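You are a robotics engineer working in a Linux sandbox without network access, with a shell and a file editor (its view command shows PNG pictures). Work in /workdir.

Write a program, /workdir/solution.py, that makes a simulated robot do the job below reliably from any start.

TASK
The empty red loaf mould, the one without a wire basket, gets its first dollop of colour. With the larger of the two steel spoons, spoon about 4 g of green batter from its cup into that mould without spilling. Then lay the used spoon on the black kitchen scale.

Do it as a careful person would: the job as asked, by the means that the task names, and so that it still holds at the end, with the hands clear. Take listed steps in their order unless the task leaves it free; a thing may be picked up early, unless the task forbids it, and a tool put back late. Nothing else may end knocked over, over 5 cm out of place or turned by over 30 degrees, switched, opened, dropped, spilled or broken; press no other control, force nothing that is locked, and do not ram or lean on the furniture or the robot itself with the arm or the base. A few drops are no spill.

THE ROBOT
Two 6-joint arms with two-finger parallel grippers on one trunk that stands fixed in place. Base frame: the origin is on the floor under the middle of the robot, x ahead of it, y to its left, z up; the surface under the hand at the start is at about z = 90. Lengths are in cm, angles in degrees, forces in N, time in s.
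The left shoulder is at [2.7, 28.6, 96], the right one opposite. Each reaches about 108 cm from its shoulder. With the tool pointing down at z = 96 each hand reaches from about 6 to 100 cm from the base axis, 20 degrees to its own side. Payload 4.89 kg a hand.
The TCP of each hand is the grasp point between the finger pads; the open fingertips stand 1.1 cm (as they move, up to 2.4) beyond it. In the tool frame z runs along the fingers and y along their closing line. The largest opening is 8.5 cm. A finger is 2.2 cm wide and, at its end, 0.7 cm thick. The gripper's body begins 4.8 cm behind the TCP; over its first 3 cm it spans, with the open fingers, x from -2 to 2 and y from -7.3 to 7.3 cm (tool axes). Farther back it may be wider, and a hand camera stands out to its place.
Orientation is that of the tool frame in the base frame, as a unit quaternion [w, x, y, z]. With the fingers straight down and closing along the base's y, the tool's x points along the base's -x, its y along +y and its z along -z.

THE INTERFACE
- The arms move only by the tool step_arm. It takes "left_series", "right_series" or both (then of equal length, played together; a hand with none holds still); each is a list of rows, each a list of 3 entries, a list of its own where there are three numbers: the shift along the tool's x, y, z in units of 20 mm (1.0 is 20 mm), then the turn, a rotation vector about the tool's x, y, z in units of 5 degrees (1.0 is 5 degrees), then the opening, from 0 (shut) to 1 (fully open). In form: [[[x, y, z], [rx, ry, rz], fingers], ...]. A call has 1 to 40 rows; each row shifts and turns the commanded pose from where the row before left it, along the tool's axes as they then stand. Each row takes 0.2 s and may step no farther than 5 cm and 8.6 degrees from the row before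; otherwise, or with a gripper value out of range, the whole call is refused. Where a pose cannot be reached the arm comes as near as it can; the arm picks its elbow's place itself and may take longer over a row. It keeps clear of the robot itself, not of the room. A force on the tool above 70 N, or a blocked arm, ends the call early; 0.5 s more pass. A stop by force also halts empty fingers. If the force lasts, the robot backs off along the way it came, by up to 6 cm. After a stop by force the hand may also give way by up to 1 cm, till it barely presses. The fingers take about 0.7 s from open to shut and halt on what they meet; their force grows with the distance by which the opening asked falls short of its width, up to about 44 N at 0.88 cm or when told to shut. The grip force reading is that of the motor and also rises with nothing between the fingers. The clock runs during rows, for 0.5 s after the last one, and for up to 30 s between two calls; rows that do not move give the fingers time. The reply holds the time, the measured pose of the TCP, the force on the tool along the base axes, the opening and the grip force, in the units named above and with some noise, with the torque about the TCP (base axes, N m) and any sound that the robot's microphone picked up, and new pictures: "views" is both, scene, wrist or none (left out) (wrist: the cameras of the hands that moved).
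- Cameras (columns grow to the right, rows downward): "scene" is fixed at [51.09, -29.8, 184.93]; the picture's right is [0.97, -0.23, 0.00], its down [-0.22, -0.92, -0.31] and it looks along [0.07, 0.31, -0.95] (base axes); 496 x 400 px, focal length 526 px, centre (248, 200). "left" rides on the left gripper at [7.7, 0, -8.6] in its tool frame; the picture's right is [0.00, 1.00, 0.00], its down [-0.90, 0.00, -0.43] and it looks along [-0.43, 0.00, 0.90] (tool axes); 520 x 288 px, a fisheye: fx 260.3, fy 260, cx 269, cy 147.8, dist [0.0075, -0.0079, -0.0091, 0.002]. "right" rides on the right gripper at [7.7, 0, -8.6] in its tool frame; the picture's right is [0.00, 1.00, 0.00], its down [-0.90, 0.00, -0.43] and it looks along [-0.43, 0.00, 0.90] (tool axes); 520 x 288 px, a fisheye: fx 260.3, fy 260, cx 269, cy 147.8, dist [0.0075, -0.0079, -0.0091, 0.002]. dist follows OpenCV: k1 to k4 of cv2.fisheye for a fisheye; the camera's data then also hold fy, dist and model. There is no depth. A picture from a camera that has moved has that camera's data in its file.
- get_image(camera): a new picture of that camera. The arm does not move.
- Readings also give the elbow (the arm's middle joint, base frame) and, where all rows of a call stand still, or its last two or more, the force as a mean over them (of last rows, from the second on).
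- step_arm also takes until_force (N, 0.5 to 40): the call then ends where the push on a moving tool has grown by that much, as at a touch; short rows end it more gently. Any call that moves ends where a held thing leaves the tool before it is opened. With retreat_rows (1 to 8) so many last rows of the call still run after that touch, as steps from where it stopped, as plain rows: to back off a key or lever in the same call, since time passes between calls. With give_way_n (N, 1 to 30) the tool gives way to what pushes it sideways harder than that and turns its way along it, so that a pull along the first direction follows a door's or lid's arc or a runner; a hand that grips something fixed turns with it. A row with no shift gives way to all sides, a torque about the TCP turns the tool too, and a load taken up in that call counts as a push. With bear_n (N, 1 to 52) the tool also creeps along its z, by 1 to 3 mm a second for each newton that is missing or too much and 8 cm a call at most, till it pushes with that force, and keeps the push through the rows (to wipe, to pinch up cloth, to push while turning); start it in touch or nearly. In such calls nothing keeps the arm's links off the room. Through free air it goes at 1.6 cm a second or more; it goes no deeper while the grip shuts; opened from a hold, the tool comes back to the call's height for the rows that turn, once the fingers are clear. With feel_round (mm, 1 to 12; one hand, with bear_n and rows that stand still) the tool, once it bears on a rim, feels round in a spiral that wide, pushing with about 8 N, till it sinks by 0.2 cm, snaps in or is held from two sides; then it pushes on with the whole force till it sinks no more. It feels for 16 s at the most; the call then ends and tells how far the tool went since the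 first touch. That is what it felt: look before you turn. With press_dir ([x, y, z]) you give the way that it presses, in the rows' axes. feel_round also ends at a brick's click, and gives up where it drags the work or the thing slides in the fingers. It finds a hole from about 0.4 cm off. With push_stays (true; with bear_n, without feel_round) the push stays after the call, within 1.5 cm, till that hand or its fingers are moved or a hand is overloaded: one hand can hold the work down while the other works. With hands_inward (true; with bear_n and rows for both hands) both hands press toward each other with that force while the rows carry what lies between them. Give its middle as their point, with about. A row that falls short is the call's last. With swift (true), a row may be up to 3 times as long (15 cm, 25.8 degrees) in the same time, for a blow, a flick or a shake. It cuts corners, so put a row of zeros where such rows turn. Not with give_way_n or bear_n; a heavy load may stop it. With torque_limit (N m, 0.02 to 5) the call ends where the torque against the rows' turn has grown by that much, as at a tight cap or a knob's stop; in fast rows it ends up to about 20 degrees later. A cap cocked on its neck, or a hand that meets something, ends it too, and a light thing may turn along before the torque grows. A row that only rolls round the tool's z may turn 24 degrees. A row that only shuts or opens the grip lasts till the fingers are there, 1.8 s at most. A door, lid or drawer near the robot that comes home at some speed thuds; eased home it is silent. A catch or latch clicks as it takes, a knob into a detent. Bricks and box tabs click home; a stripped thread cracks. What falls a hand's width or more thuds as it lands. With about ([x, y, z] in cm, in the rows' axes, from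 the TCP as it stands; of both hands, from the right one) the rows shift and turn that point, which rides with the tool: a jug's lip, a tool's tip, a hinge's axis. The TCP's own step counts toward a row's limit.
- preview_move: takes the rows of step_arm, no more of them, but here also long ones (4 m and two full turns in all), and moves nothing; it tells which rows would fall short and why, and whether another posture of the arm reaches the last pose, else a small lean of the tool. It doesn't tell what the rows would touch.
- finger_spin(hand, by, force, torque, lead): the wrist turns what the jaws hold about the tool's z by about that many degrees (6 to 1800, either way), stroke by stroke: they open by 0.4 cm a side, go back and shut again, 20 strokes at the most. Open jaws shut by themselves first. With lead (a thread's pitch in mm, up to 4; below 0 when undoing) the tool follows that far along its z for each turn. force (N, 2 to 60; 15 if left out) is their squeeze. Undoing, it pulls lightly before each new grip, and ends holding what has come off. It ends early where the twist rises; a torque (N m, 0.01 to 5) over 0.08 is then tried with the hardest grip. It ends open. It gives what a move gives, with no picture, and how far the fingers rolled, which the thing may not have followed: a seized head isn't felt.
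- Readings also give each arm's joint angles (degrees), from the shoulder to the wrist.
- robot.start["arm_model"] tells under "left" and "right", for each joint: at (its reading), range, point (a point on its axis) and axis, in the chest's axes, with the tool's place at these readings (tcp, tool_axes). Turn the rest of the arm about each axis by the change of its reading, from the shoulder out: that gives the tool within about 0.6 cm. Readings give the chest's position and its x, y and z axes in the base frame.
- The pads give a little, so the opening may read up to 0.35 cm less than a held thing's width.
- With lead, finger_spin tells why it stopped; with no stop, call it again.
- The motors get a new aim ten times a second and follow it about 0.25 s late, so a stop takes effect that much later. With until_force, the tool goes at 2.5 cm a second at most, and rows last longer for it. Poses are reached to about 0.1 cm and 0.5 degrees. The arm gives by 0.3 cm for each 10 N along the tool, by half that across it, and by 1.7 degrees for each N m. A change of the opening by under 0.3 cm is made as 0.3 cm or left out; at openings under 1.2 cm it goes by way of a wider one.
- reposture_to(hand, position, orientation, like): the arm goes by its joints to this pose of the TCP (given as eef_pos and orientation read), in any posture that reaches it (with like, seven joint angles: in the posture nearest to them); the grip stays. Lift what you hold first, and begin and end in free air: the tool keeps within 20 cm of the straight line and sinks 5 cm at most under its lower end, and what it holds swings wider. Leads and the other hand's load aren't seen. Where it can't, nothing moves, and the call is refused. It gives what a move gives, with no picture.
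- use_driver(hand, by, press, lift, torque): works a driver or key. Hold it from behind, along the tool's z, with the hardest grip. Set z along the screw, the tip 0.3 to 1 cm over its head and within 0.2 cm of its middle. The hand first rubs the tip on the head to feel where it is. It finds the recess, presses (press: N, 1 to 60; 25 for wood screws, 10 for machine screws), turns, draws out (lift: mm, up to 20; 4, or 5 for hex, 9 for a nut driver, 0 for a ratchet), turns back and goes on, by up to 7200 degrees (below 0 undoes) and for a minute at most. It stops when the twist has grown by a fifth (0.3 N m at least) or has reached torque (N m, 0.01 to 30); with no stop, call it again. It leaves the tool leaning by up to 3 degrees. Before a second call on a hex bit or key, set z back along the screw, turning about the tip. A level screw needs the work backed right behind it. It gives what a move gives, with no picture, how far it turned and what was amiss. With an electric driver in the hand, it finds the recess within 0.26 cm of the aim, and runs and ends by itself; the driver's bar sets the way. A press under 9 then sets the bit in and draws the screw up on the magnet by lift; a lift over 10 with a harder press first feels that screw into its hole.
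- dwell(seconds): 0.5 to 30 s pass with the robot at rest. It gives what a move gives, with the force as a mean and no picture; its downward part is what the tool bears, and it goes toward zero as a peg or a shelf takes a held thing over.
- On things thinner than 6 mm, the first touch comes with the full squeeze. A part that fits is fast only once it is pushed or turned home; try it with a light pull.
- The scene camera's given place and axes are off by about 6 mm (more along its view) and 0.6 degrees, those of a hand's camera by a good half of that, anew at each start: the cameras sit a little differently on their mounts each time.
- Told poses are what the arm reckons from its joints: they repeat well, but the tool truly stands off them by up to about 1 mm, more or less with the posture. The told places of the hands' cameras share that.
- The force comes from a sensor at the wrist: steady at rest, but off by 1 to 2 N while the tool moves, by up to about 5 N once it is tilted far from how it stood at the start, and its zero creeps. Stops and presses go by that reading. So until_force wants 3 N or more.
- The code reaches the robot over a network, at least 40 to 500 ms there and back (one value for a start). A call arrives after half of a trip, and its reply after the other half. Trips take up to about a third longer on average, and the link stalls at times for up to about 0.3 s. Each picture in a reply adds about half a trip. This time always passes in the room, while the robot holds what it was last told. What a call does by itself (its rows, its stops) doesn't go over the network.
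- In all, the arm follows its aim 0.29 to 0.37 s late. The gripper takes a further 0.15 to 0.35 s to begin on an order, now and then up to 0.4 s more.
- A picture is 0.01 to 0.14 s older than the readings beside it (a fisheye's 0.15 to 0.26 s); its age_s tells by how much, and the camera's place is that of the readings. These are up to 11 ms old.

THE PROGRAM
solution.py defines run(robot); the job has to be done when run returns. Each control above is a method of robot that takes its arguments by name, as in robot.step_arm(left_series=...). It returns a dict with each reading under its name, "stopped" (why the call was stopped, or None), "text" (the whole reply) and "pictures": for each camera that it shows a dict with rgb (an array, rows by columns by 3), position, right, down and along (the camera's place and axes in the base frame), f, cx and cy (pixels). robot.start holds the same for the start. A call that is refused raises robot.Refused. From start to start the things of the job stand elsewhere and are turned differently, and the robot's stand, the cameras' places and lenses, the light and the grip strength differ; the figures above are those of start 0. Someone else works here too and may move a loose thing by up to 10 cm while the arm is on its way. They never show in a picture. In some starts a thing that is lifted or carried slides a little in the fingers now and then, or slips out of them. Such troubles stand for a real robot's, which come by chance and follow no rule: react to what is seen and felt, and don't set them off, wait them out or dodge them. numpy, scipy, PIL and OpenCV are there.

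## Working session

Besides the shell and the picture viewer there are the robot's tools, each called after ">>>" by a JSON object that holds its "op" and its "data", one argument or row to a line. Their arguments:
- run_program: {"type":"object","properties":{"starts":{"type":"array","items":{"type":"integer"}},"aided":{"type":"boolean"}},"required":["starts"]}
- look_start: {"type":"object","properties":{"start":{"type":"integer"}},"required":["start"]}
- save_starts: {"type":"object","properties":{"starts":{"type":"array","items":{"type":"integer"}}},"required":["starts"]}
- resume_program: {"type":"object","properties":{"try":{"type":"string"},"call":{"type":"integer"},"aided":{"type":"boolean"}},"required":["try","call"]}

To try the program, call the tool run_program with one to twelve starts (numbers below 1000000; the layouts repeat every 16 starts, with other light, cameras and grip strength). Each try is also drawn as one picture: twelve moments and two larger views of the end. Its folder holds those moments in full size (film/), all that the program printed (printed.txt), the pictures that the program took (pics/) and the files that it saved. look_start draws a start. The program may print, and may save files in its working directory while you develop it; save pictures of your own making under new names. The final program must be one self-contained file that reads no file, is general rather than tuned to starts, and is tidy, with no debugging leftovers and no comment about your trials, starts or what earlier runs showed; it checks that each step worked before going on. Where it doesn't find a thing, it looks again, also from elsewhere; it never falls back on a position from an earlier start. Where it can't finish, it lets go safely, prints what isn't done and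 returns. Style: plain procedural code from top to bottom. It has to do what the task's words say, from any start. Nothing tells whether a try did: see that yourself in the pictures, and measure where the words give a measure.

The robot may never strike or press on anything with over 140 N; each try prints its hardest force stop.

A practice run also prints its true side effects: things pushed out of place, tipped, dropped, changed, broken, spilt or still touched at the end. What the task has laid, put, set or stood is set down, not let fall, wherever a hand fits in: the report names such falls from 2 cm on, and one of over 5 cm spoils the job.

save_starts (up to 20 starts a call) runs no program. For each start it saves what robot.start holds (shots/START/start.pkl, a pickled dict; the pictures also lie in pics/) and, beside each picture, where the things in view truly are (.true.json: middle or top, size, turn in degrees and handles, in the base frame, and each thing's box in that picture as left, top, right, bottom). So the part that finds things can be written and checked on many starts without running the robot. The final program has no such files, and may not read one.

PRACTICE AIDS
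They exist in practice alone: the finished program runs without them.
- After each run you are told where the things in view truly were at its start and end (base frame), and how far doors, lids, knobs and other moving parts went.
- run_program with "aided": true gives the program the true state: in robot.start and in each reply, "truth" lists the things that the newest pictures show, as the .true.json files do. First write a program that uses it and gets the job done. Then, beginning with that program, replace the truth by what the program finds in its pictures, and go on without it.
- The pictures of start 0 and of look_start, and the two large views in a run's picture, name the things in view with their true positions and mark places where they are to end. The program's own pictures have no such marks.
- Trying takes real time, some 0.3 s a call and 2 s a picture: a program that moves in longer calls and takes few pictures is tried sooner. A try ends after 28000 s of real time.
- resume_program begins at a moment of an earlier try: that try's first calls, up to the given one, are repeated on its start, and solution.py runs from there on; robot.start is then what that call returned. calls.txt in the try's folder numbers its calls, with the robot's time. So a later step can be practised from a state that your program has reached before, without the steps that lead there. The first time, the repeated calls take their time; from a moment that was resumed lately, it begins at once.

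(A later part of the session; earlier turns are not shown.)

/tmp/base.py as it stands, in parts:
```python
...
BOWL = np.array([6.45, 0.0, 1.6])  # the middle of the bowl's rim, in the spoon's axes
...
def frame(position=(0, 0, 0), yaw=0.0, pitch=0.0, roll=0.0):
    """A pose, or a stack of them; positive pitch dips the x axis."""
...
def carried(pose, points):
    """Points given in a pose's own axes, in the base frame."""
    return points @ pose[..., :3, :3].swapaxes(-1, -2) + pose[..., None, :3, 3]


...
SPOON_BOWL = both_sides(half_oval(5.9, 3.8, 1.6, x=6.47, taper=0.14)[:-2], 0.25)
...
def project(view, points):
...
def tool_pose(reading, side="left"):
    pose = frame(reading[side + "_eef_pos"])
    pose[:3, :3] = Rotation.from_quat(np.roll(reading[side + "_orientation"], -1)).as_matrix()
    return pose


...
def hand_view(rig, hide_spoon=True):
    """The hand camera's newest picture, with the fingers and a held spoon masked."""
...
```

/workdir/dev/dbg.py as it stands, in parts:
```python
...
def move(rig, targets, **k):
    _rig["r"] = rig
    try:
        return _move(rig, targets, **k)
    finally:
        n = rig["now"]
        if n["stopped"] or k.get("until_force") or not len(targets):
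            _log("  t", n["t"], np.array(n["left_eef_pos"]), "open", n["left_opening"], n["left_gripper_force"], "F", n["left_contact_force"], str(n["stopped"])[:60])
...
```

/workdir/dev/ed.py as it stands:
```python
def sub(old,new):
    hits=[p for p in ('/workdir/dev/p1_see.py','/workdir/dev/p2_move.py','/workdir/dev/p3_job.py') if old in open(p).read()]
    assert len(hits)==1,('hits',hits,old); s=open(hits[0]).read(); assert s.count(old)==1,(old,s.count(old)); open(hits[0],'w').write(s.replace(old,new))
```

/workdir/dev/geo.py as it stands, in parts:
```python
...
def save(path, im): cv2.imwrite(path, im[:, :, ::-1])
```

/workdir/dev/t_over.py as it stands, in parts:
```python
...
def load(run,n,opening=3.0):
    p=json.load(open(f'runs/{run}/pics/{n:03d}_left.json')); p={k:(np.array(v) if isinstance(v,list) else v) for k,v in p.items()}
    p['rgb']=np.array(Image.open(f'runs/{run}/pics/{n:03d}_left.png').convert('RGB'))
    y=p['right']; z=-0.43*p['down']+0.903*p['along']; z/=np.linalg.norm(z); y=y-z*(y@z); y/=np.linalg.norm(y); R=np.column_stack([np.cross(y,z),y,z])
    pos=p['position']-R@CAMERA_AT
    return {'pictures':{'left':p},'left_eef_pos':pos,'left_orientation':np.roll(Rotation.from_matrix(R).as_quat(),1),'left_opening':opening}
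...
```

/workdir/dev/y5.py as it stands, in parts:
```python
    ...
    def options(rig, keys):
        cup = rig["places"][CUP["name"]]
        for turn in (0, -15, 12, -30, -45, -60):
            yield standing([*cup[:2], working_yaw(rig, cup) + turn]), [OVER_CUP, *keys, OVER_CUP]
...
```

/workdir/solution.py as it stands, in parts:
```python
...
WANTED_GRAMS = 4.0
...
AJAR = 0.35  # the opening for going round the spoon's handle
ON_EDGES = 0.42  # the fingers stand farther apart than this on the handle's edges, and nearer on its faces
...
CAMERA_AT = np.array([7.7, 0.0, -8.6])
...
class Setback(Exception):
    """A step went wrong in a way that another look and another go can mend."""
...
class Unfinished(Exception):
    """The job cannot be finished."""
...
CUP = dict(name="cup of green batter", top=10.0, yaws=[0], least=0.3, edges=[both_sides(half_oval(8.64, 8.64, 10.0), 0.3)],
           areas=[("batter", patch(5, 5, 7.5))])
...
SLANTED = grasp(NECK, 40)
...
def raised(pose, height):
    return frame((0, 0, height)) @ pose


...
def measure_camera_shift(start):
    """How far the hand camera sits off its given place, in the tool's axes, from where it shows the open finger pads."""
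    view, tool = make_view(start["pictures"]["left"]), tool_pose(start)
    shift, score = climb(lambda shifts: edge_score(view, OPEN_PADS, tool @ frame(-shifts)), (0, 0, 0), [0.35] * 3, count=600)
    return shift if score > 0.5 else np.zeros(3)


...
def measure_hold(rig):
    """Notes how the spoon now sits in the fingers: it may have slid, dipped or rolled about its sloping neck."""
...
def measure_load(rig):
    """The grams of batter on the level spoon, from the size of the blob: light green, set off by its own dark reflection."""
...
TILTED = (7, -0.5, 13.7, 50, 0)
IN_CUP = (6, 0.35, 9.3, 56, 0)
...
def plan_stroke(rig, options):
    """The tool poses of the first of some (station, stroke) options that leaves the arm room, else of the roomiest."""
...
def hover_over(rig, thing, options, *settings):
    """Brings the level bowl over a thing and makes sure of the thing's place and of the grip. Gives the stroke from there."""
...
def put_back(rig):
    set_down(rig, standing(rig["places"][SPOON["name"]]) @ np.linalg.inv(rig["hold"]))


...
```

View /workdir/v/a.png

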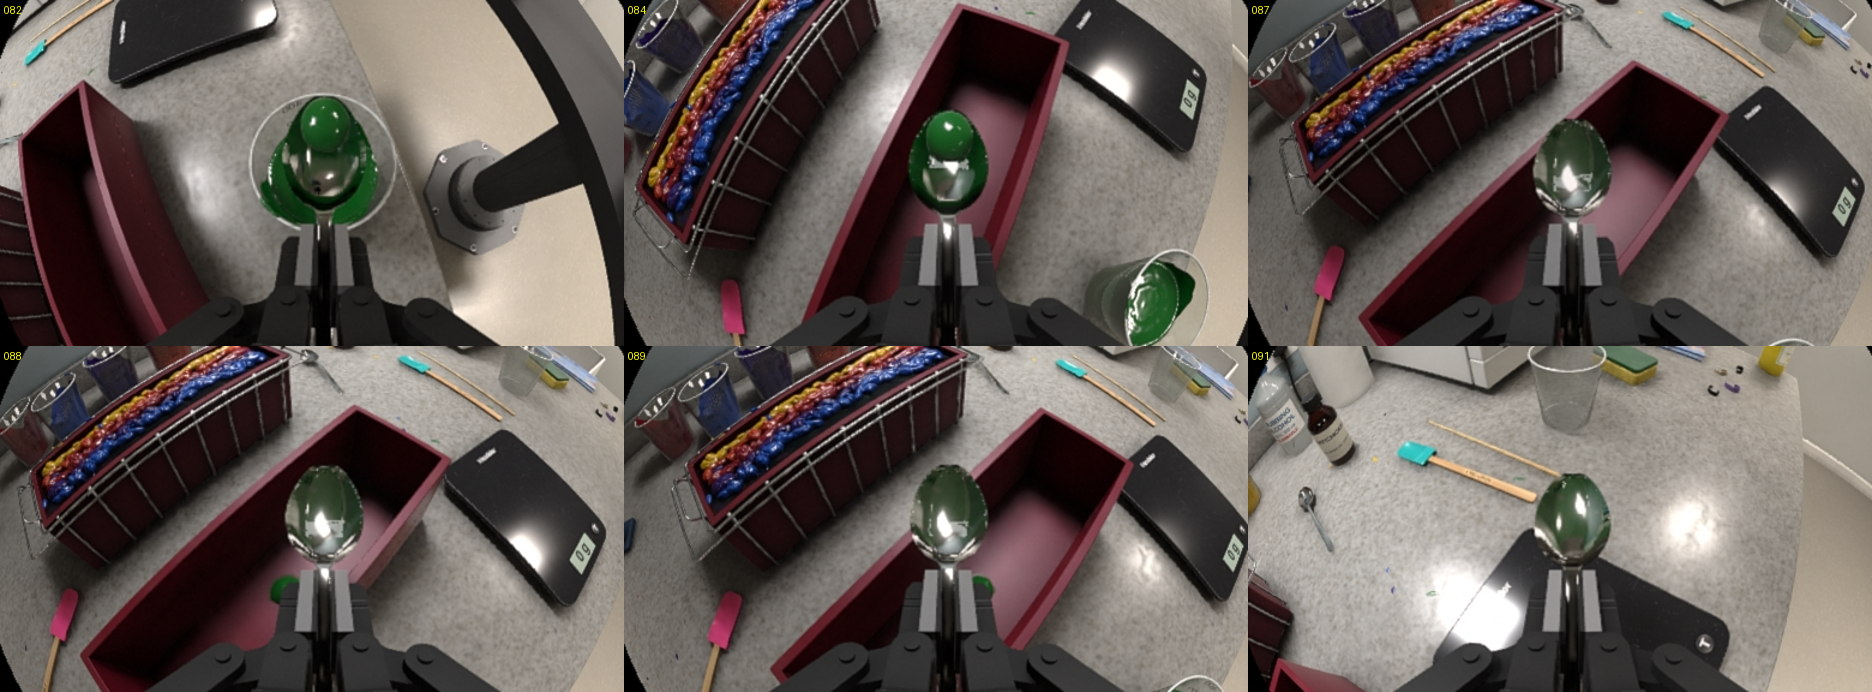

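View /workdir/v/b.png

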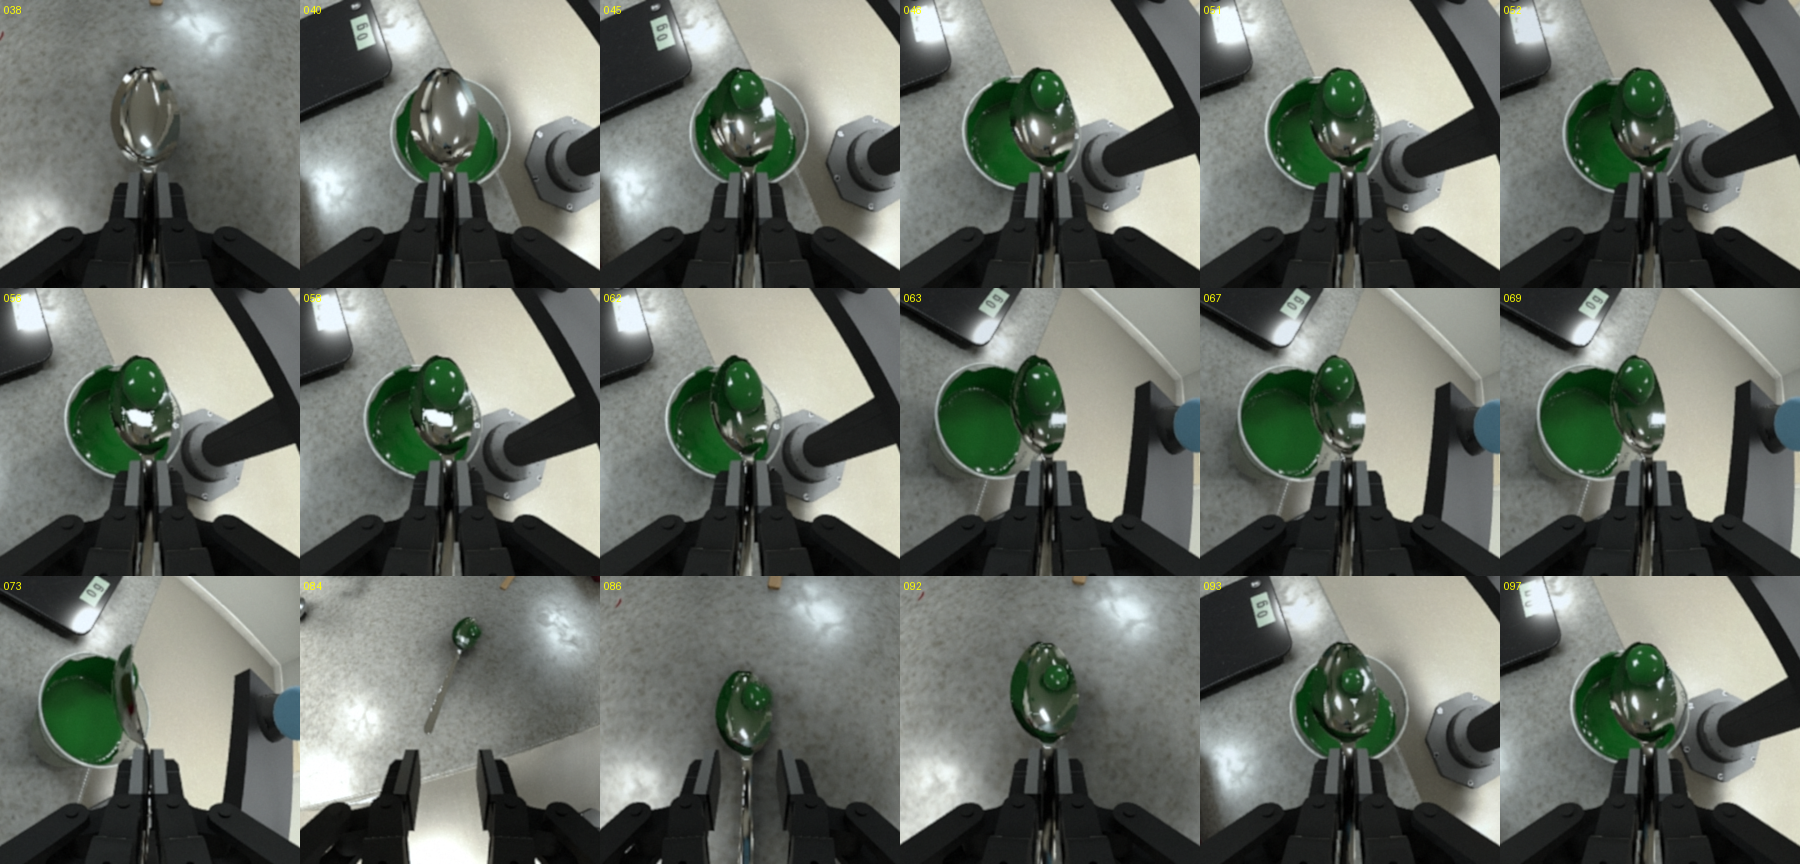

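```bash
cd /workdir && ls dev && cat dev/dbg.py && cat dev/ed.py && cat dev/build.sh && cat runs/045_start1150/pics/045_left.json && sed -n 1,60p dev/mock.py
```

```text
build.sh
crop.py
dbg.py
e1.py
e2.py
e3.py
e4.py
e5.py
e6.py
e7.py
ed.py
fake.py
geo.py
k1.py
lib.py
mock.py
mont.py
mosaic.py
p1_see.py
p2_move.py
p3_job.py
see.py
t_cupmove.py
t_dip.py
t_dip2.py
t_f3.py
t_fallen.py
t_fallen2.py
t_far.py
t_fing.py
t_hold.py
t_hold2.py
t_hold3.py
t_level.py
t_load.py
t_load0.py
t_load2.py
t_load3.py
t_near.py
t_near2.py
t_over.py
t_over2.py
t_plan.py
t_plan2.py
t_push.py
t_scene.py
t_slips.py
t_swivel.py
t_tmpl.py
t_tune.py
truths.py
v_dump.py
v_end.py
v_false.py
v_level.py
v_loads.py
v_sp.py
x1.py
x2.py
x3.py
x4.py
x5.py
x6.py
x7.py
x8.py
x9.py
y1.py
y2.py
y3.py
y4.py
y5.py
y6.py


# ---- debug
import pickle, time as _time
np.set_printoptions(precision=2, suppress=True, linewidth=200)
_N = {'large spoon': 'spoon', 'cup of green batter': 'cup of green batter', 'empty mould': 'empty loaf mould', 'kitchen scale': 'kitchen scale'}
_n = [0]
def _truth(rig, name):
    return next((t for t in rig["now"].get("truth") or [] if t["name"] == _N.get(name, name)), None)
def _dump(rig, tag, **kw):
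    _n[0] += 1
    pickle.dump(dict({k: v for k, v in rig.items() if k != "robot"}, **kw), open(f"d{_n[0]:02d}_{tag}.pkl", "wb"))
def _err(rig, thing, place):
    t = _truth(rig, thing["name"])
    if not t: return ""
    per = 360 if thing["name"] == "large spoon" else 1 if thing is CUP else 90
    return "err %s %.1f tilt %s" % (place[:2] - t["centre"][:2], (place[2] - t["yaw"] + per / 2) % per - per / 2, t.get("tilt"))
_find, _still, _move, _climb, _setup = find, still_there, move, climb, set_up
_rig, _last = {}, [0]
def climb(*a, **k):
    r = _climb(*a, **k); _last[0] = r; return r
def find(view, thing, *a, **k):
    r = _find(view, thing, *a, **k); rig = _rig.get("r")
    hand = "dist" in view
    _log("find", "hand" if hand else "scene", thing["name"], r[0][0], "%.2f" % r[0][1], "next %.2f" % r[1][1], _err(rig, thing, r[0][0]) if hand else "")
    if hand: _dump(rig, "find_" + thing["name"].split()[-1], spot=a[0])
    return r
def still_there(rig, thing, least):
    _dump(rig, "near_" + thing["name"].split()[-1])
    r = _still(rig, thing, least)
    _log("near", thing["name"], _last[0][0], "%.2f" % _last[0][1], _err(rig, thing, _last[0][0]))
    return r
def move(rig, targets, **k):
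    _rig["r"] = rig
    try:
        return _move(rig, targets, **k)
    finally:
        n = rig["now"]
        if n["stopped"] or k.get("until_force") or not len(targets):
            _log("  t", n["t"], np.array(n["left_eef_pos"]), "open", n["left_opening"], n["left_gripper_force"], "F", n["left_contact_force"], str(n["stopped"])[:60])
def set_up(robot):
    r = _setup(robot); _log("shift", r["camera_shift"]); return r

def _log(*a):
    open("log.txt", "a").write(" ".join(map(str, a)) + "\n")
_mh, _ml = measure_hold, measure_load
def measure_hold(rig):
    _dump(rig, "hold")
    r = _mh(rig); t = _truth(rig, "spoon"); P = tool_pose(rig["now"]) @ rig["hold"]
    _log("hold t", rig["now"]["t"], r, rig["slip"], "%.2f" % _fits[-1], "open", rig["now"]["left_opening"], *(("centre err", carried(P, np.array([[0, 0, .9]]))[0] - t["centre"], "tilt", t["tilt"], "est %.0f" % np.degrees(np.arccos(P[2, 2]))) if t else ()))
    return r
def measure_load(rig):
    _dump(rig, "load")
    r = _ml(rig); _log("load %.2f" % r, "%.2f" % _fits[-1]); print("load %.2f" % r, end="; "); return r
_fits = []
def climb(*a, **k):
    r = _climb(*a, **k); _last[0] = r; _hist.append(r[1]); _fits.append(max(_hist[-4:])); return r
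_hist = []
_dm, _sd = dollop_in_mould, set_down
def dollop_in_mould(rig):
    r = _dm(rig); _dump(rig, "dollop"); _log("dollop", r, rig["now"]["t"]); return r
def set_down(rig, target):
    _log("set_down", target[:3, 3], "lean %.0f" % np.degrees(np.arccos(-target[2, 2]))); return _sd(rig, target)
_ps = 0
def sub(old,new):
    hits=[p for p in ('/workdir/dev/p1_see.py','/workdir/dev/p2_move.py','/workdir/dev/p3_job.py') if old in open(p).read()]
    assert len(hits)==1,('hits',hits,old); s=open(hits[0]).read(); assert s.count(old)==1,(old,s.count(old)); open(hits[0],'w').write(s.replace(old,new))
#!/bin/bash
# usage: build.sh [extra files]
cd /workdir; cat dev/p1_see.py dev/p2_move.py dev/p3_job.py "$@" > solution.py; python3 -c "import ast;ast.parse(open('solution.py').read())"
{"position": [64.04, -1.39, 117.97], "right": [-0.9296, 0.3686, -0.0016], "down": [0.3569, 0.8993, -0.2528], "along": [-0.0918, -0.2355, -0.9675], "f": 260.3, "cx": 269.0, "cy": 147.8, "fy": 260.0, "dist": [0.0075, -0.0079, -0.0091, 0.002], "model": "fisheye", "age_s": 0.254}"""kinematic mock: python3 dev/mock.py starts... ; runs solution.py with the seeing replaced by truth"""
import sys, pickle, os
sys.path.insert(0,'/workdir/dev'); from truths import truths
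os.chdir('/workdir'); src=open(os.environ.get('SRC','solution.py')).read()
def one(s, slip=0.0, seed=0):
    G={}; exec(src,G); np=G['np']; Rot=G['Rotation']; frame=G['frame']; carried=G['carried']
    d=pickle.load(open(f'shots/{s}/start.pkl','rb')); T=truths(s); g=np.random.default_rng(seed)
    P=lambda n,a=0:np.array([*T[n]['centre'][:2],T[n]['yaw']+a],float)
    true={'cup of green batter':P('cup of green batter'),'empty mould':P('empty loaf mould'),'kitchen scale':P('kitchen scale',90),'large spoon':P('spoon')}
    arm=G['arm_model'](d); S=dict(tool=G['tool_pose'](d),open=8.5,held=None,t=0,calls=0,worst=(99,0),spoon=G['standing'](true['large spoon']),unreach=0)
    class R:
        start=d
        class Refused(Exception): pass
        def reply(self,stopped=None):
            j=G['joints_for'](arm,S['tool'])
            if j is None: S['unreach']+=1
            else: S['j']=np.insert(j,2,0)
            q=np.roll(Rot.from_matrix(S['tool'][:3,:3]).as_quat(),1); pic=dict(d['pictures']['left']); Rm=S['tool'][:3,:3]
            pic.update(position=carried(S['tool'],np.array([[7.7,0,-8.6]]))[0],right=Rm@[0,1,0],down=Rm@[-.9,0,-.43],along=Rm@[-.43,0,.9])
            return dict(d,t=round(S['t'],1),left_eef_pos=S['tool'][:3,3].tolist(),left_orientation=q.tolist(),left_opening=S['open'],stopped=stopped,pictures=dict(left=pic,scene=d['pictures']['scene']),**{'left_joint angles':list(S.get('j',d['left_joint angles']))})
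        def get_image(self,camera): return d
        def dwell(self,seconds): return self.reply()
        def step_arm(self,left_series=None,right_series=None,until_force=None,views=None):
            S['calls']+=1; S['t']+=.7; assert 1<=len(left_series)<=40
            for sh,tu,f in left_series:
                assert np.linalg.norm(sh)*2<=5 and np.linalg.norm(tu)*5<=8.6 and 0<=f<=1
                m=frame(np.array(sh)*2); m[:3,:3]=Rot.from_rotvec(np.array(tu)*5,degrees=True).as_matrix(); S['tool']=S['tool']@m; S['t']+=.2
                tips=carried(S['tool'],np.array([[x,0,2.4] for x in (-1.1,1.1)]))
                if f>0:
                    if S['held'] is not None: sp=S['tool']@S['held']; true['large spoon']=np.array([*sp[:2,3],np.degrees(np.arctan2(sp[1,0],sp[0,0]))]); S['spoon']=sp
                    S['held']=None; S['open']=f*8.5
                elif S['open']>1.2: S['held']=np.linalg.inv(S['tool'])@S['spoon']; S['open']=.64
                rig=dict(arm=arm,places=true,hold=S['held']); c=G['clearance'](rig,S['tool'])
                if c<S['worst'][0]: S['worst']=(round(c,1),round(S['t']))
                if S['held'] is not None and g.random()<slip and (G['distances_beside'](rig,tips).min()>15):
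                    sp=S['tool']@S['held']; true['large spoon']=np.array([*sp[:2,3],np.degrees(np.arctan2(sp[1,0],sp[0,0]))])+g.normal(size=3)*[2,2,15]; S['spoon']=G['standing'](true['large spoon']); S['held']=None; S['open']=0; return self.reply('left')
                floor=91.8 if np.linalg.norm(tips[0,:2]-true['kitchen scale'][:2])<11 else 90
                if until_force and tips[:,2].min()<floor+.05: return self.reply('touch')
            return self.reply()
    def wrap(name,f):
        old=G[name]
        def new(*a,**k):
            if s==STARTS[0] and name not in S: S[name]=1; old(*a,**k)
            return f(*a,**k)
        G[name]=new
    def find(view,thing,centre,reach,floor=90):
        p=true[thing['name']]; return [(p.copy(),.6 if (np.abs(p[:2]-centre[:2])<reach).all() else .05)]+[(p+9,.01)]*2
    loads=iter([6,2.5,4.1]+[0]*99)
    wrap('find',find); wrap('still_there',lambda *a:True); wrap('measure_hold',lambda *a:True); wrap('measure_load',lambda *a:next(loads)); wrap('dollop_in_mould',lambda *a:True)
    out=[]; G['print']=lambda *a,**k:out.append(' '.join(map(str,a))[:45]); os.chdir('/tmp'); G['run'](R()); os.chdir('/workdir')
    print(s,'t %.0f'%S['t'],'calls',S['calls'],'worst',S['worst'],'unreach',S['unreach'],'end',(true['large spoon']-true['kitchen scale']).round(1),[o for o in out if not o.startswith('The ')], out[-1][:10])
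STARTS=[int(a) for a in sys.argv[1:]]
for s in STARTS: one(s,float(os.environ.get('SLIP',0)),s)
```

```bash
cd /workdir && cat > dev/t_replay.py <<'E'
"""replay measure_hold / measure_load on the pictures of an unaided try: t_replay.py DIR n n n"""
import sys, json, os
from PIL import Image
src=open(os.environ.get('SRC','/workdir/solution.py')).read(); exec(src)
np.set_printoptions(precision=2, suppress=True, linewidth=200)
def pic(d,n):
    j=json.load(open(f'{d}/pics/{n}_left.json')); j={k:(np.array(v) if isinstance(v,list) else v) for k,v in j.items()}
    j['rgb']=np.array(Image.open(f'{d}/pics/{n}_left.png').convert('RGB')); return j
def reading(p,opening):
    C=np.column_stack([p['right'],p['down'],p['along']]); a=np.arctan2(.43,.9)
    T=np.column_stack([[0,1,0],[-np.cos(a),0,-np.sin(a)],[-np.sin(a),0,np.cos(a)]])
    R=Rotation.from_matrix(C@T.T); pos=p['position']-R.as_matrix()@CAMERA_AT
    return {'left_eef_pos':pos,'left_orientation':np.roll(R.as_quat(),1),'left_opening':opening,'pictures':{'left':p}}
if __name__=='__main__':
    d=sys.argv[1]; rig=dict(camera_shift=measure_camera_shift(reading(pic(d,'000'),8.5)),hold=np.linalg.inv(SLANTED),slip=np.zeros(6))
    print(rig['camera_shift'])
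    for n in sys.argv[2:]:
        if n=='new': rig.update(hold=np.linalg.inv(SLANTED),slip=np.zeros(6)); continue
        rig['now']=reading(pic(d,n),0.6); ok=measure_hold(rig); print(n,ok,rig['slip'],'load %.2f'%measure_load(rig),rig['now']['left_eef_pos'])
E
OMP_NUM_THREADS=1 python3 dev/t_replay.py runs/045_start1150 038 040 045 046 051 052 056 058 062 063 067 069 073 new 092 093 097 098 101; ls runs/045_start1150 runs/045_start1150/film
```

```text
[ 0.13  0.06 -0.37]
038 True [0. 0. 0. 0. 0. 0.] load 0.00 [71.33 51.5  95.73]
040 True [0. 0. 0. 0. 0. 0.] load 0.00 [ 64.25  -1.32 106.28]
045 True [-0.31  0.06  0.01  0.07  0.27 15.68] load 0.21 [ 64.18  -1.09 106.43]
046 True [-0.31  0.06  0.01  0.07  0.27 15.68] load 2.05 [ 64.3   -1.34 106.35]
051 True [-0.31  0.06  0.01  0.07  0.27 15.68] load 3.09 [ 64.47  -1.42 106.34]
052 True [-0.31  0.06  0.01  0.07  0.27 15.68] load 2.77 [ 64.3   -1.54 106.3 ]
056 True [-0.31  0.06  0.01  0.07  0.27 15.68] load 0.00 [ 64.45  -1.41 106.26]
058 True [-0.31  0.06  0.01  0.07  0.27 15.68] load 0.00 [ 64.33  -1.37 106.35]
062 True [-0.26  0.04 -0.64 -0.16  0.47 35.17] load 9.04 [ 64.49  -1.41 106.4 ]
063 True [-0.26  0.04 -0.64 -0.16  0.47 35.17] load 4.89 [ 59.86  -0.9  106.48]
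067 True [-0.26  0.04 -0.64 -0.16  0.47 35.17] load 0.72 [ 60.1   -0.96 106.52]
069 True [-0.26  0.04 -0.64 -0.16  0.47 35.17] load 0.62 [ 60.02  -0.91 106.39]
073 False [-0.26  0.04 -0.64 -0.16  0.47 35.17] load 0.00 [ 60.16  -0.86 106.41]
092 True [0. 0. 0. 0. 0. 0.] load 0.50 [71.1  50.78 95.79]
093 True [-0.35 -0.02  0.06  0.02 -1.33 13.43] load 0.57 [ 64.21  -1.15 106.49]
097 True [-0.35 -0.02  0.06  0.02 -1.33 13.43] load 3.87 [ 64.41  -1.48 106.39]
098 True [-0.35 -0.02  0.06  0.02 -1.33 13.43] load 3.69 [ 85.3    5.89 107.89]
101 True [-0.35 -0.02  0.06  0.02 -1.33 13.43] load 0.00 [ 85.21   5.86 107.89]
runs/045_start1150:
calls.txt
film
film.png
pics
printed.txt
solution.py

runs/045_start1150/film:
00_0s.png
01_12s.png
02_27s.png
03_44s.png
04_70s.png
05_86s.png
06_99s.png
07_120s.png
08_145s.png
09_173s.png
10_210s.png
11_241s.png
```

View /workdir/runs/045_start1150/film.png

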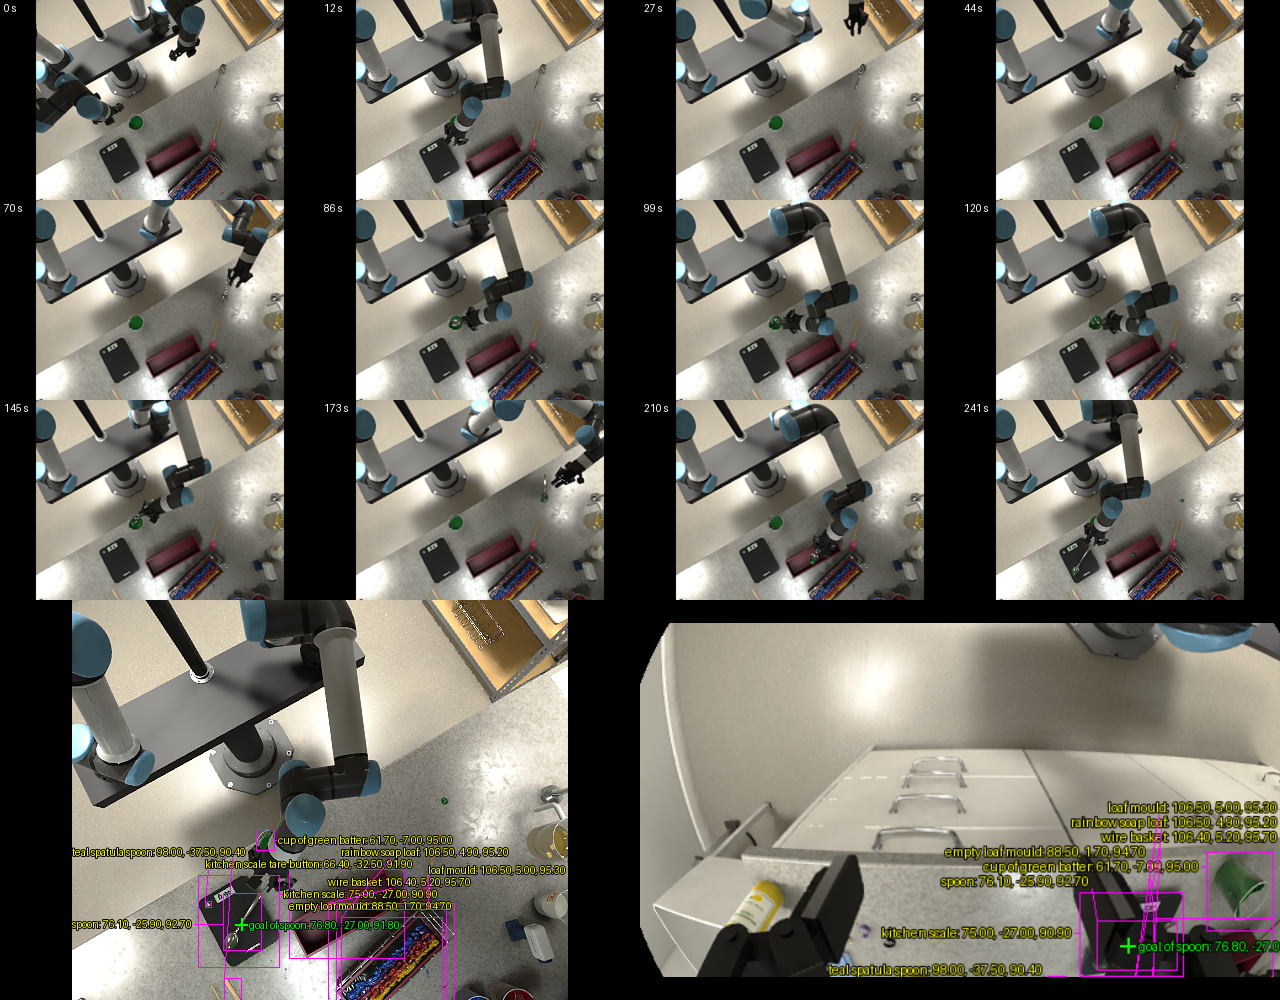

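```bash
cd /workdir && cat dev/v_loads.py; cat dev/t_load3.py | head -70; ls runs | wc -l; ls runs/*/d*_load.pkl | wc -l
```

```text
import sys,pickle,glob,numpy as np,cv2
sys.path.insert(0,'dev'); import geo
rows=[]
for d in sys.argv[1:]:
    ims=[]
    for f in sorted(glob.glob(f'runs/{d}/d*_load.pkl'))[:8]:
        rig=pickle.load(open(f,'rb')); im=rig['now']['pictures']['left']['rgb']
        ims.append(cv2.resize(im[35:175,219:319],None,fx=1.5,fy=1.5,interpolation=cv2.INTER_CUBIC))
    while len(ims)<8: ims.append(ims[0]*0)
    f=sorted(glob.glob(f'runs/{d}/d*_find_spoon.pkl'))[-1]
    im=pickle.load(open(f,'rb'))['now']['pictures']['left']['rgb']
    ims.append(im[15:225,170:380])
    r=np.hstack(ims); cv2.putText(r,d,(3,15),0,.5,(255,255,0)); rows.append(r)
geo.save('v/a.png',np.vstack(rows))
import sys, pickle, glob, time
sys.path.insert(0,'dev'); import geo
from multiprocessing import Pool
exec(open('/tmp/base.py').read()); np.set_printoptions(precision=2,suppress=True,linewidth=200)
def load3(view,bowl,w=1.2,power=.15):
    us, vs = project(view, carried(bowl, patch(2.7, 1.0, 0, (10, 3))))
    per_cm = abs(us[-5] - us[5])
    light, green = cv2.GaussianBlur(np.log(view["rgb"] @ [1, 0.25, 1] + 20), (0, 0), 0.7), view["kinds"]["green"]
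    angles = np.linspace(0, 2 * np.pi, 72, endpoint=False)
    def score(ovals):
        u, v, radius, stretch, skew = ovals.T[..., None]
        radii = np.clip(radius, 0.35, 2) * per_cm * (1 + np.clip(stretch, -.15, .15) * np.cos(2 * angles) + np.clip(skew, -.06, .06) * np.sin(2 * angles))
        def ring(image, beyond):
            return sample(image, u + (radii + beyond) * np.cos(angles), v + (radii + beyond) * np.sin(angles))
        return (np.tanh((ring(light, -w) - ring(light, w)) / 0.2) * ring(green, -3) * ring(green, 1.5)).mean(-1) * (np.pi*np.clip(radius[:, 0], .35, 2)**2) ** power
    us, vs = project(view, carried(bowl, patch(2.7, 1.2, 0, (28, 13))))
    G = np.array([[u, v, r, s, 0] for u, v in zip(us, vs) for r in np.arange(0.4, 1.8, 0.05) for s in (-.08, 0)])
    sc = score(G); fits = [climb(score, G[i], [1, 1, 0.05, 0.04, 0.02]) for i in np.argsort(-sc)[:4]]
    o, m = max(fits, key=lambda f: f[1])
    return 0.64 * (np.pi * o[2] ** 2) ** 1.25, m, o, per_cm
def one(f):
    rig=pickle.load(open(f,'rb'))
    if rig['hold'] is None or 'left' not in (rig['now'].get('pictures') or {}): return None
    view=hand_view(rig,hide_spoon=False); bowl=tool_pose(rig["now"]) @ rig["hold"] @ frame(BOWL + [1, 0, 0])
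    g,m,o,pc=load3(view,bowl); old=measure_load(rig)
    Z=1.45; u0,v0=224,42
    im=cv2.resize(np.clip(view['rgb'][v0:v0+102,u0:u0+90]*1.4,0,255).astype(np.uint8),None,fx=Z,fy=Z,interpolation=cv2.INTER_CUBIC)
    for a in np.linspace(0,2*np.pi,24,endpoint=False):
        r=o[2]*pc*(1+np.clip(o[3],-.15,.15)*np.cos(2*a)+np.clip(o[4],-.06,.06)*np.sin(2*a)); cv2.circle(im,(int((o[0]+r*np.cos(a)-u0+.5)*Z),int((o[1]+r*np.sin(a)-v0+.5)*Z)),1,(255,0,0),-1)
    cv2.putText(im,'%.1f (%.1f) m%.2f'%(g,old,m),(3,142),0,.42,(255,255,0)); cv2.putText(im,f[6:].replace('_start','/')[:10],(3,10),0,.35,(0,0,255))
    return f,old,g,m,o,im
fs=[f for a in sys.argv[1:] for f in sorted(glob.glob(f'runs/{a}/d*_load.pkl'))]
R=[r for r in Pool(2).map(one,fs) if r]
A=np.array([r[1:4] for r in R]); full=A[:,0]>0; q=A[full,1]/A[full,0]
print(len(R),'ratio',np.percentile(q,[5,25,50,75,95]),'match loaded',np.sort(A[full,2])[:5],'empty',np.sort(A[~full,2])[-4:],'stretch',np.percentile([r[4][3] for r in R if r[1]],[5,50,95]))
out=[r[5] for r in R if r[1]>0 and abs(r[2]/r[1]/np.median(q)-1)>0.09][:55]; print(len(out))
out+=[out[0]*0]*(-len(out)%11); geo.save('v/a.png',np.vstack([np.hstack(out[i:i+11]) for i in range(0,len(out),11)]))
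for st in sorted({r[0].split('/')[1] for r in R if '028' in r[0]}): print(st,*['%.1f'%r[2] for i,r in enumerate([r for r in R if st+'/' in r[0]]) if i%3!=1],'|',*['%.1f'%r[1] for i,r in enumerate([r for r in R if st+'/' in r[0]]) if i%3!=1])
176
432
```

```bash
cd /workdir && cat > dev/v_fit.py <<'E'
import sys; sys.argv=sys.argv
exec(open('/workdir/dev/t_replay.py').read().split("if __name__")[0])
from PIL import ImageDraw
_c=climb; H=[]
def climb(*a,**k):
    r=_c(*a,**k); H.append(r); return r
d=sys.argv[1]; rig=dict(camera_shift=measure_camera_shift(reading(pic(d,'000'),8.5)),hold=np.linalg.inv(SLANTED),slip=np.zeros(6)); T=[]
for n in sys.argv[2:]:
    if n=='new': rig.update(hold=np.linalg.inv(SLANTED),slip=np.zeros(6)); continue
    p=pic(d,n); rig['now']=reading(p,0.6); measure_hold(rig); H.clear(); g=measure_load(rig); o,m=max(H,key=lambda f:f[1])
    view=hand_view(rig,False); P=tool_pose(rig['now'])@rig['hold']; bowl=P@frame(BOWL+[1,0,0]); per=np.ptp(project(view,carried(bowl,np.array([[0,-.5,0],[0,.5,0]])))[0])
    im=Image.fromarray(np.clip(p['rgb']*1.4,0,255).astype(np.uint8)).crop((215,55,315,175)).resize((300,360),Image.BICUBIC); dr=ImageDraw.Draw(im)
    for u,v in zip(*project(view,carried(P,SPOON_BOWL[0]))): dr.point(((u-214.5)*3,(v-54.5)*3),fill=(255,0,255))
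    for a in np.linspace(0,6.28,24): 
        r=o[2]*per*(1+np.clip(o[3:],(-.16,-.06,-.06),.06)@[np.cos(2*a),np.sin(3*a),np.cos(4*a)]); x,y=(o[0]+r*np.cos(a)-214.5)*3,(o[1]+r*np.sin(a)-54.5)*3; dr.ellipse((x-1,y-1,x+1,y+1),fill=(255,255,0))
    dr.text((2,2),f'{n} g {g:.1f} m {m:.2f} r {o[2]:.2f} roll {rig["slip"][5]:.0f}',fill=(255,255,0)); T.append(im)
W=Image.new('RGB',(1500,360*((len(T)+4)//5)))
for k,im in enumerate(T): W.paste(im,(300*(k%5),360*(k//5)))
W.save('/workdir/v/a.png')
E
OMP_NUM_THREADS=1 python3 dev/v_fit.py runs/045_start1150 040 045 046 051 052 056 058 062 063 067
```

```text
(no output)
```

View /workdir/v/a.png

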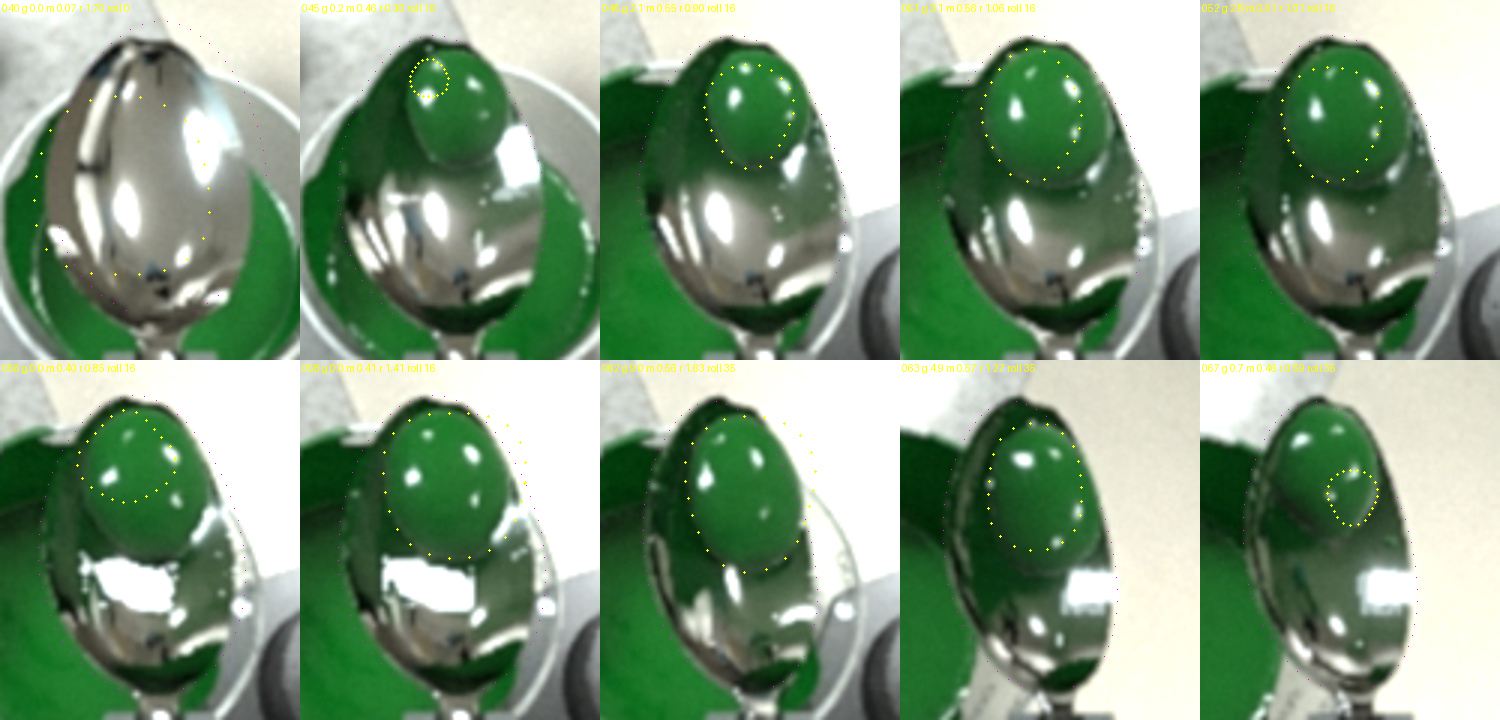

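```bash
cd /workdir && ls runs | cut -c1-3 | uniq -c | tail -18 | tr '\n' ' '; nproc; cat > dev/t_rolls.py <<'E'
import sys, glob, pickle
exec(open('/workdir/dev/t_replay.py').read().split("if __name__")[0])
from multiprocessing import Pool
_c=climb; H=[]
def climb(*a,**k):
    r=_c(*a,**k); H.append(r); return r
SMALLEST_SLIPS=SMALLEST_SLIPS*0
def one(d):
    rig=dict(camera_shift=measure_camera_shift(reading(pic(d,'000'),8.5)),hold=np.linalg.inv(SLANTED),slip=np.zeros(6)); out=[]
    for f in sorted(glob.glob(d+'/pics/*_left.png'))[1:]:
        n=f[-12:-9]; p=pic(d,n); r=reading(p,0.6); z=r['left_eef_pos'][2]; lean=np.degrees(np.arccos(-tool_pose(r)[2,2]))
        if z>110 or lean<25: continue
        if p['rgb'][195:215,250:258].mean()<0: continue
        rig['now']=r; H.clear(); ok=measure_hold(rig); s,m=max(H,key=lambda f:f[1]); g=mm=None
        if z>100: H.clear(); g=measure_load(rig); mm=max(h[1] for h in H)
        out.append((n,z,r['left_eef_pos'],s,m,g,mm))
    return d,out
ds=[d for a in sys.argv[1:] for d in sorted(glob.glob(f'/workdir/runs/{a}_start*'))]
R=Pool(2).map(one,ds,1); pickle.dump(R,open('/tmp/rolls.pkl','wb'))
E
OMP_NUM_THREADS=1 timeout 570 python3 dev/t_rolls.py 044 045 && python3 - <<'E'
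import pickle
for d,o in pickle.load(open('/tmp/rolls.pkl','rb')):
    print(d[-9:],' '.join((f"P{s[5]:.0f}({m:.1f})" if g is None else f"{s[5]:.0f}"+(f"[{g:.1f},{mm:.2f}]" if mm>.3 else "")) for n,z,p,s,m,g,mm in o if m>.3))
E
```

```text
      6 028      12 029       1 030       3 031       1 032       4 033       1 034       1 035       1 036       1 037       2 038       3 039       1 040       6 041      10 042       3 043      12 044      12 045 2
_start128 P-4(0.3) P4(0.5) 5 -0[4.6,0.76] 1[4.5,0.71] -2 1 3
_start129 P7(0.6) P4(0.7) 3 3[3.5,0.66] 2[3.5,0.67] 2 5 5
_start130 P9(0.3) P-2(0.6) -3 -0[3.3,0.84] -1[3.3,0.81] 2[3.5,0.89] -1[3.4,0.75] -2 -1 -2[0.0,0.33]
_start131 P-6(0.3) P2(0.6) 1 1[3.7,0.83] 3[3.9,0.84] -1 2 1
_start132 P-13(0.4) P-12(0.8) -9 -8[4.0,0.70] -9[4.1,0.64] -11 -11
_start133 P-17(0.4) P-2(0.7) -2 -3[4.0,0.93] -1[3.9,0.65] -2 0[0.0,0.32]
_start134 P-3(0.4) P-1(0.6) -2 -2[3.4,0.90] -1[3.4,0.81] -4 -1 -1
_start135 P-3(0.5) P-1(0.7) 2 -2[3.5,0.79] 1[3.5,0.69] -1 0 1
_start136 P1(0.5) P2(0.6) 4 2[4.4,0.63] -2[4.4,0.65] -1 2 -0
_start137 P8(0.3) P1(0.6) 3 0[2.7,0.63] 0[2.7,0.66] 3[3.2,0.72] 3[3.2,0.80] 3[4.2,0.61] 1[4.2,0.75] 2 4 1
_start138 P6(0.4) P7(0.6) 5 5[3.3,0.66] 6[3.2,0.68] 10[4.2,0.58] 8[4.0,0.64] 8 7 5
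_start139 P13(0.3) P1(0.6) 3 3[4.6,0.70] 2[4.8,0.75] 2 2 1
start1140 P-22(0.3) P4(0.5) 7 6[4.4,0.60] 6[4.2,0.69] 5 9 5
start1141 P4(0.4) P-4(0.6) P12(0.4) P10(0.5) 11 10[4.2,0.66] 13[3.9,0.67] 14 12
start1142 P-12(0.4) P-1(0.5) P-5(0.4) P-9(0.4) P-3(0.7) -1 -3[5.0,0.64] 0[5.0,0.68] 0[5.0,0.81] 2[5.0,0.80] -0 0 -4
start1143 P1(0.6) P6(0.6) 4 2[3.9,0.62] 1[3.8,0.61] -2 1 -2 -0
start1144 P12(0.4) P-4(0.7) -5 -2[2.7,0.90] -2[2.7,0.91] -3[3.5,0.86] -5[3.3,0.84] -4 -4 -0
start1145 P8(0.3) P-7(0.7) -1 -4[6.3,0.71] -5[6.4,0.73] -4[5.0,0.77] -4[5.1,0.73] -3[4.4,0.75] -4[4.5,0.68] -6 -4 -3
start1146 P7(0.6) P3(0.5) P3(0.6) 1 1[5.2,0.63] 1[5.2,0.66] 1[4.8,0.93] -1[4.7,0.82] -2 1 1
start1147 P-4(0.3) P6(0.8) 2 3[3.8,0.81] 0[3.8,0.58] 0 2 1[0.0,0.33]
start1148 P-9(0.7) -9 -10[4.1,0.64] -8[3.9,0.58] -9 -7 -8
start1149 P4(0.7) 6 3[4.6,0.58] 4[4.6,0.60] -1[3.8,0.57] -2[3.9,0.65] -1 0 -4
start1150 P-1(0.4) P7(0.6) 10 16[0.2,0.46] 20[2.3,0.56] 18[3.4,0.56] 19[3.0,0.52] 27[0.0,0.43] 25[0.0,0.42] 24[6.8,0.55] 36[4.9,0.57] 36[0.7,0.47] 36[0.6,0.49] P7(0.6) P9(0.7) 13[0.6,0.49] 15[4.1,0.52] 17[4.0,0.86] 20 13
start1151 P7(0.4) P4(0.8) -1 -2[4.7,0.68] 1[4.6,0.62] -4 -2 -4 -2
```

```bash
cd /workdir/dev && python3 - <<'E'
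from ed import sub
sub('''            if rig["now"]["left_opening"] < ON_EDGES <= opening:
                raise Setback''','''            if rig["now"]["left_opening"] < ON_EDGES <= opening:
                rig["fallen"] = True
                raise Setback''')
sub('''    rig.update(hold=np.linalg.inv(way), slip=np.zeros(6), grasps_tried=0)''',
    '''    rig.update(hold=np.linalg.inv(way), slip=np.zeros(6), grasps_tried=0, loaded=False)''')
sub('''def ways_to_dip(rig, height):
    """Into the cup so steeply that the bowl runs empty and the fingers stay off the rim, then down to a height in the
    batter and quickly out and level."""
    cup, dip = rig["places"][CUP["name"]], [(3, 0.9, height, 56, 0)] * 2''',
'''def ways_to_dip(rig):
    """Into the cup so steeply that the bowl runs empty and the fingers stay off the rim, then down to a height in the
    batter and quickly out and level."""
    cup, dip = rig["places"][CUP["name"]], [(3, 0.9, rig["dip_height"], 56, 0)] * 2''')
sub('''def hover_over(rig, thing, options, *settings):''','''def hover_over(rig, thing, options):''')
sub('''plan_stroke(rig, options(rig, *settings))[0]''','''plan_stroke(rig, options(rig))[0]''')
sub('''return plan_stroke(rig, options(rig, *settings))''','''return plan_stroke(rig, options(rig))''')
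sub('''    The arm settles above the rim and again inside it, since the cup is narrow and light."""
    height = 6.45
    for attempt in range(10):
        tilt, enter, dip = np.split(hover_over(rig, CUP, ways_to_dip, height), np.cumsum([1 + TILTED[0], IN_CUP[0]]))
        move(rig, tilt, rest=1)
        move(rig, enter, rest=2)
        move(rig, dip, look=True)
        measure_hold(rig)
        grams = measure_load(rig)
        if abs(grams - WANTED_GRAMS) < 0.45 + 0.07 * attempt:
            print(f"The spoon holds about {grams:.1f} g of batter.")
            return
        height = np.clip(height + np.clip((grams - WANTED_GRAMS) / 4, -0.4, 0.4), 5.6, 7.5)
    raise Unfinished("the spoon does not bring up the right amount of batter")
''','''    The arm settles above the rim and again inside it, since the cup is narrow and light.
    A spoon that rolls in the fingers hides its load from the camera and will soon turn on its side."""
    while rig["dips"] < 12:
        tilt, enter, dip = np.split(hover_over(rig, CUP, ways_to_dip), np.cumsum([1 + TILTED[0], IN_CUP[0]]))
        move(rig, tilt, rest=1)
        move(rig, enter, rest=2)
        rig.update(loaded=True, dips=rig["dips"] + 1)
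        move(rig, dip, look=True)
        measure_hold(rig)
        grams, roll = measure_load(rig), abs(rig["slip"][5])
        if abs(grams - WANTED_GRAMS) < 0.38 + 0.07 * rig["dips"] and roll < 25:
            print(f"The spoon holds about {grams:.1f} g of batter.")
            return
        if roll > 15:
            raise Setback("the spoon has rolled in the fingers")
        rig["dip_height"] = np.clip(rig["dip_height"] + np.clip((grams - WANTED_GRAMS) / 4, -0.4, 0.4), 5.6, 7.5)
    raise Unfinished("the spoon does not bring up the right amount of batter")


def empty_into_cup(rig):
    """Holds the spoon tilted over the cup till its batter has run back."""
    for _ in range(3):
        tilt = hover_over(rig, CUP, ways_to_dip)[:1 + TILTED[0]]
        move(rig, tilt, rest=25)
        move(rig, tilt[::-1], look=True)
        if measure_load(rig) < 0.5:
            break
    rig["loaded"] = False
''')
sub('''    for aside in (0, 3, -3):
        if aside:
            move(rig, [here @ frame((0, aside, 0))], look=True)''','''    for aside in (0, 7, -7):
        if aside:
            move(rig, [raised(here @ frame((0, aside, 0)), 3.0)], look=True)''')
sub('''               fingers=AJAR, hold=None, slip=np.zeros(6), grasps_tried=0, fallen=False, tipped=False, served=False)''',
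'''               fingers=AJAR, hold=None, slip=np.zeros(6), grasps_tried=0, fallen=False,
               dips=0, dip_height=FIRST_DIP_HEIGHT, loaded=False, tipped=False, served=False)''')
sub('''IN_CUP = (6, 0.35, 9.3, 56, 0)
''','''IN_CUP = (6, 0.35, 9.3, 56, 0)
FIRST_DIP_HEIGHT = 6.45
''')
sub('''    """Does those steps of the job that are still open."""''','''    """Does those steps of the job that are still open. After a setback before the pouring, the spoon is gripped afresh."""''')
sub('''    if rig["hold"] is not None and rig["now"]["left_opening"] < ON_EDGES:
        put_back(rig)
''','''    if rig["hold"] is not None and not rig["tipped"]:
        if rig["loaded"]:
            empty_into_cup(rig)
        put_back(rig)
''')
E
cd /workdir && dev/build.sh && diff old/v5/solution.py solution.py | grep -c '^[<>]' && OMP_NUM_THREADS=1 python3 dev/mock.py 0 3 7
cat > dev/z1.py <<'E'


# ---- forced regrip after the first dip, with a deep dip so that the spoon is well loaded
_scoop, _done = scoop, []
def scoop(rig):
    if not _done:
        _done.append(1); keep = rig["dip_height"]; rig["dip_height"] = 6.0
        move(rig, hover_over(rig, CUP, ways_to_dip), look=True); rig["loaded"] = True; measure_load(rig); rig["dip_height"] = keep
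        raise Setback("forced")
    return _scoop(rig)
E
dev/build.sh dev/dbg.py dev/z1.py
```

```text
55
0 t 125 calls 45 worst (np.float64(0.7), 121) unreach 0 end [  0.8   1.2 -50. ] [] The batter
3 t 92 calls 32 worst (np.float64(1.2), 60) unreach 0 end [  0.8   1.2 -50. ] [] The batter
7 t 137 calls 45 worst (np.float64(1.0), 131) unreach 0 end [  0.8   1.2 -50. ] [] The batter
```

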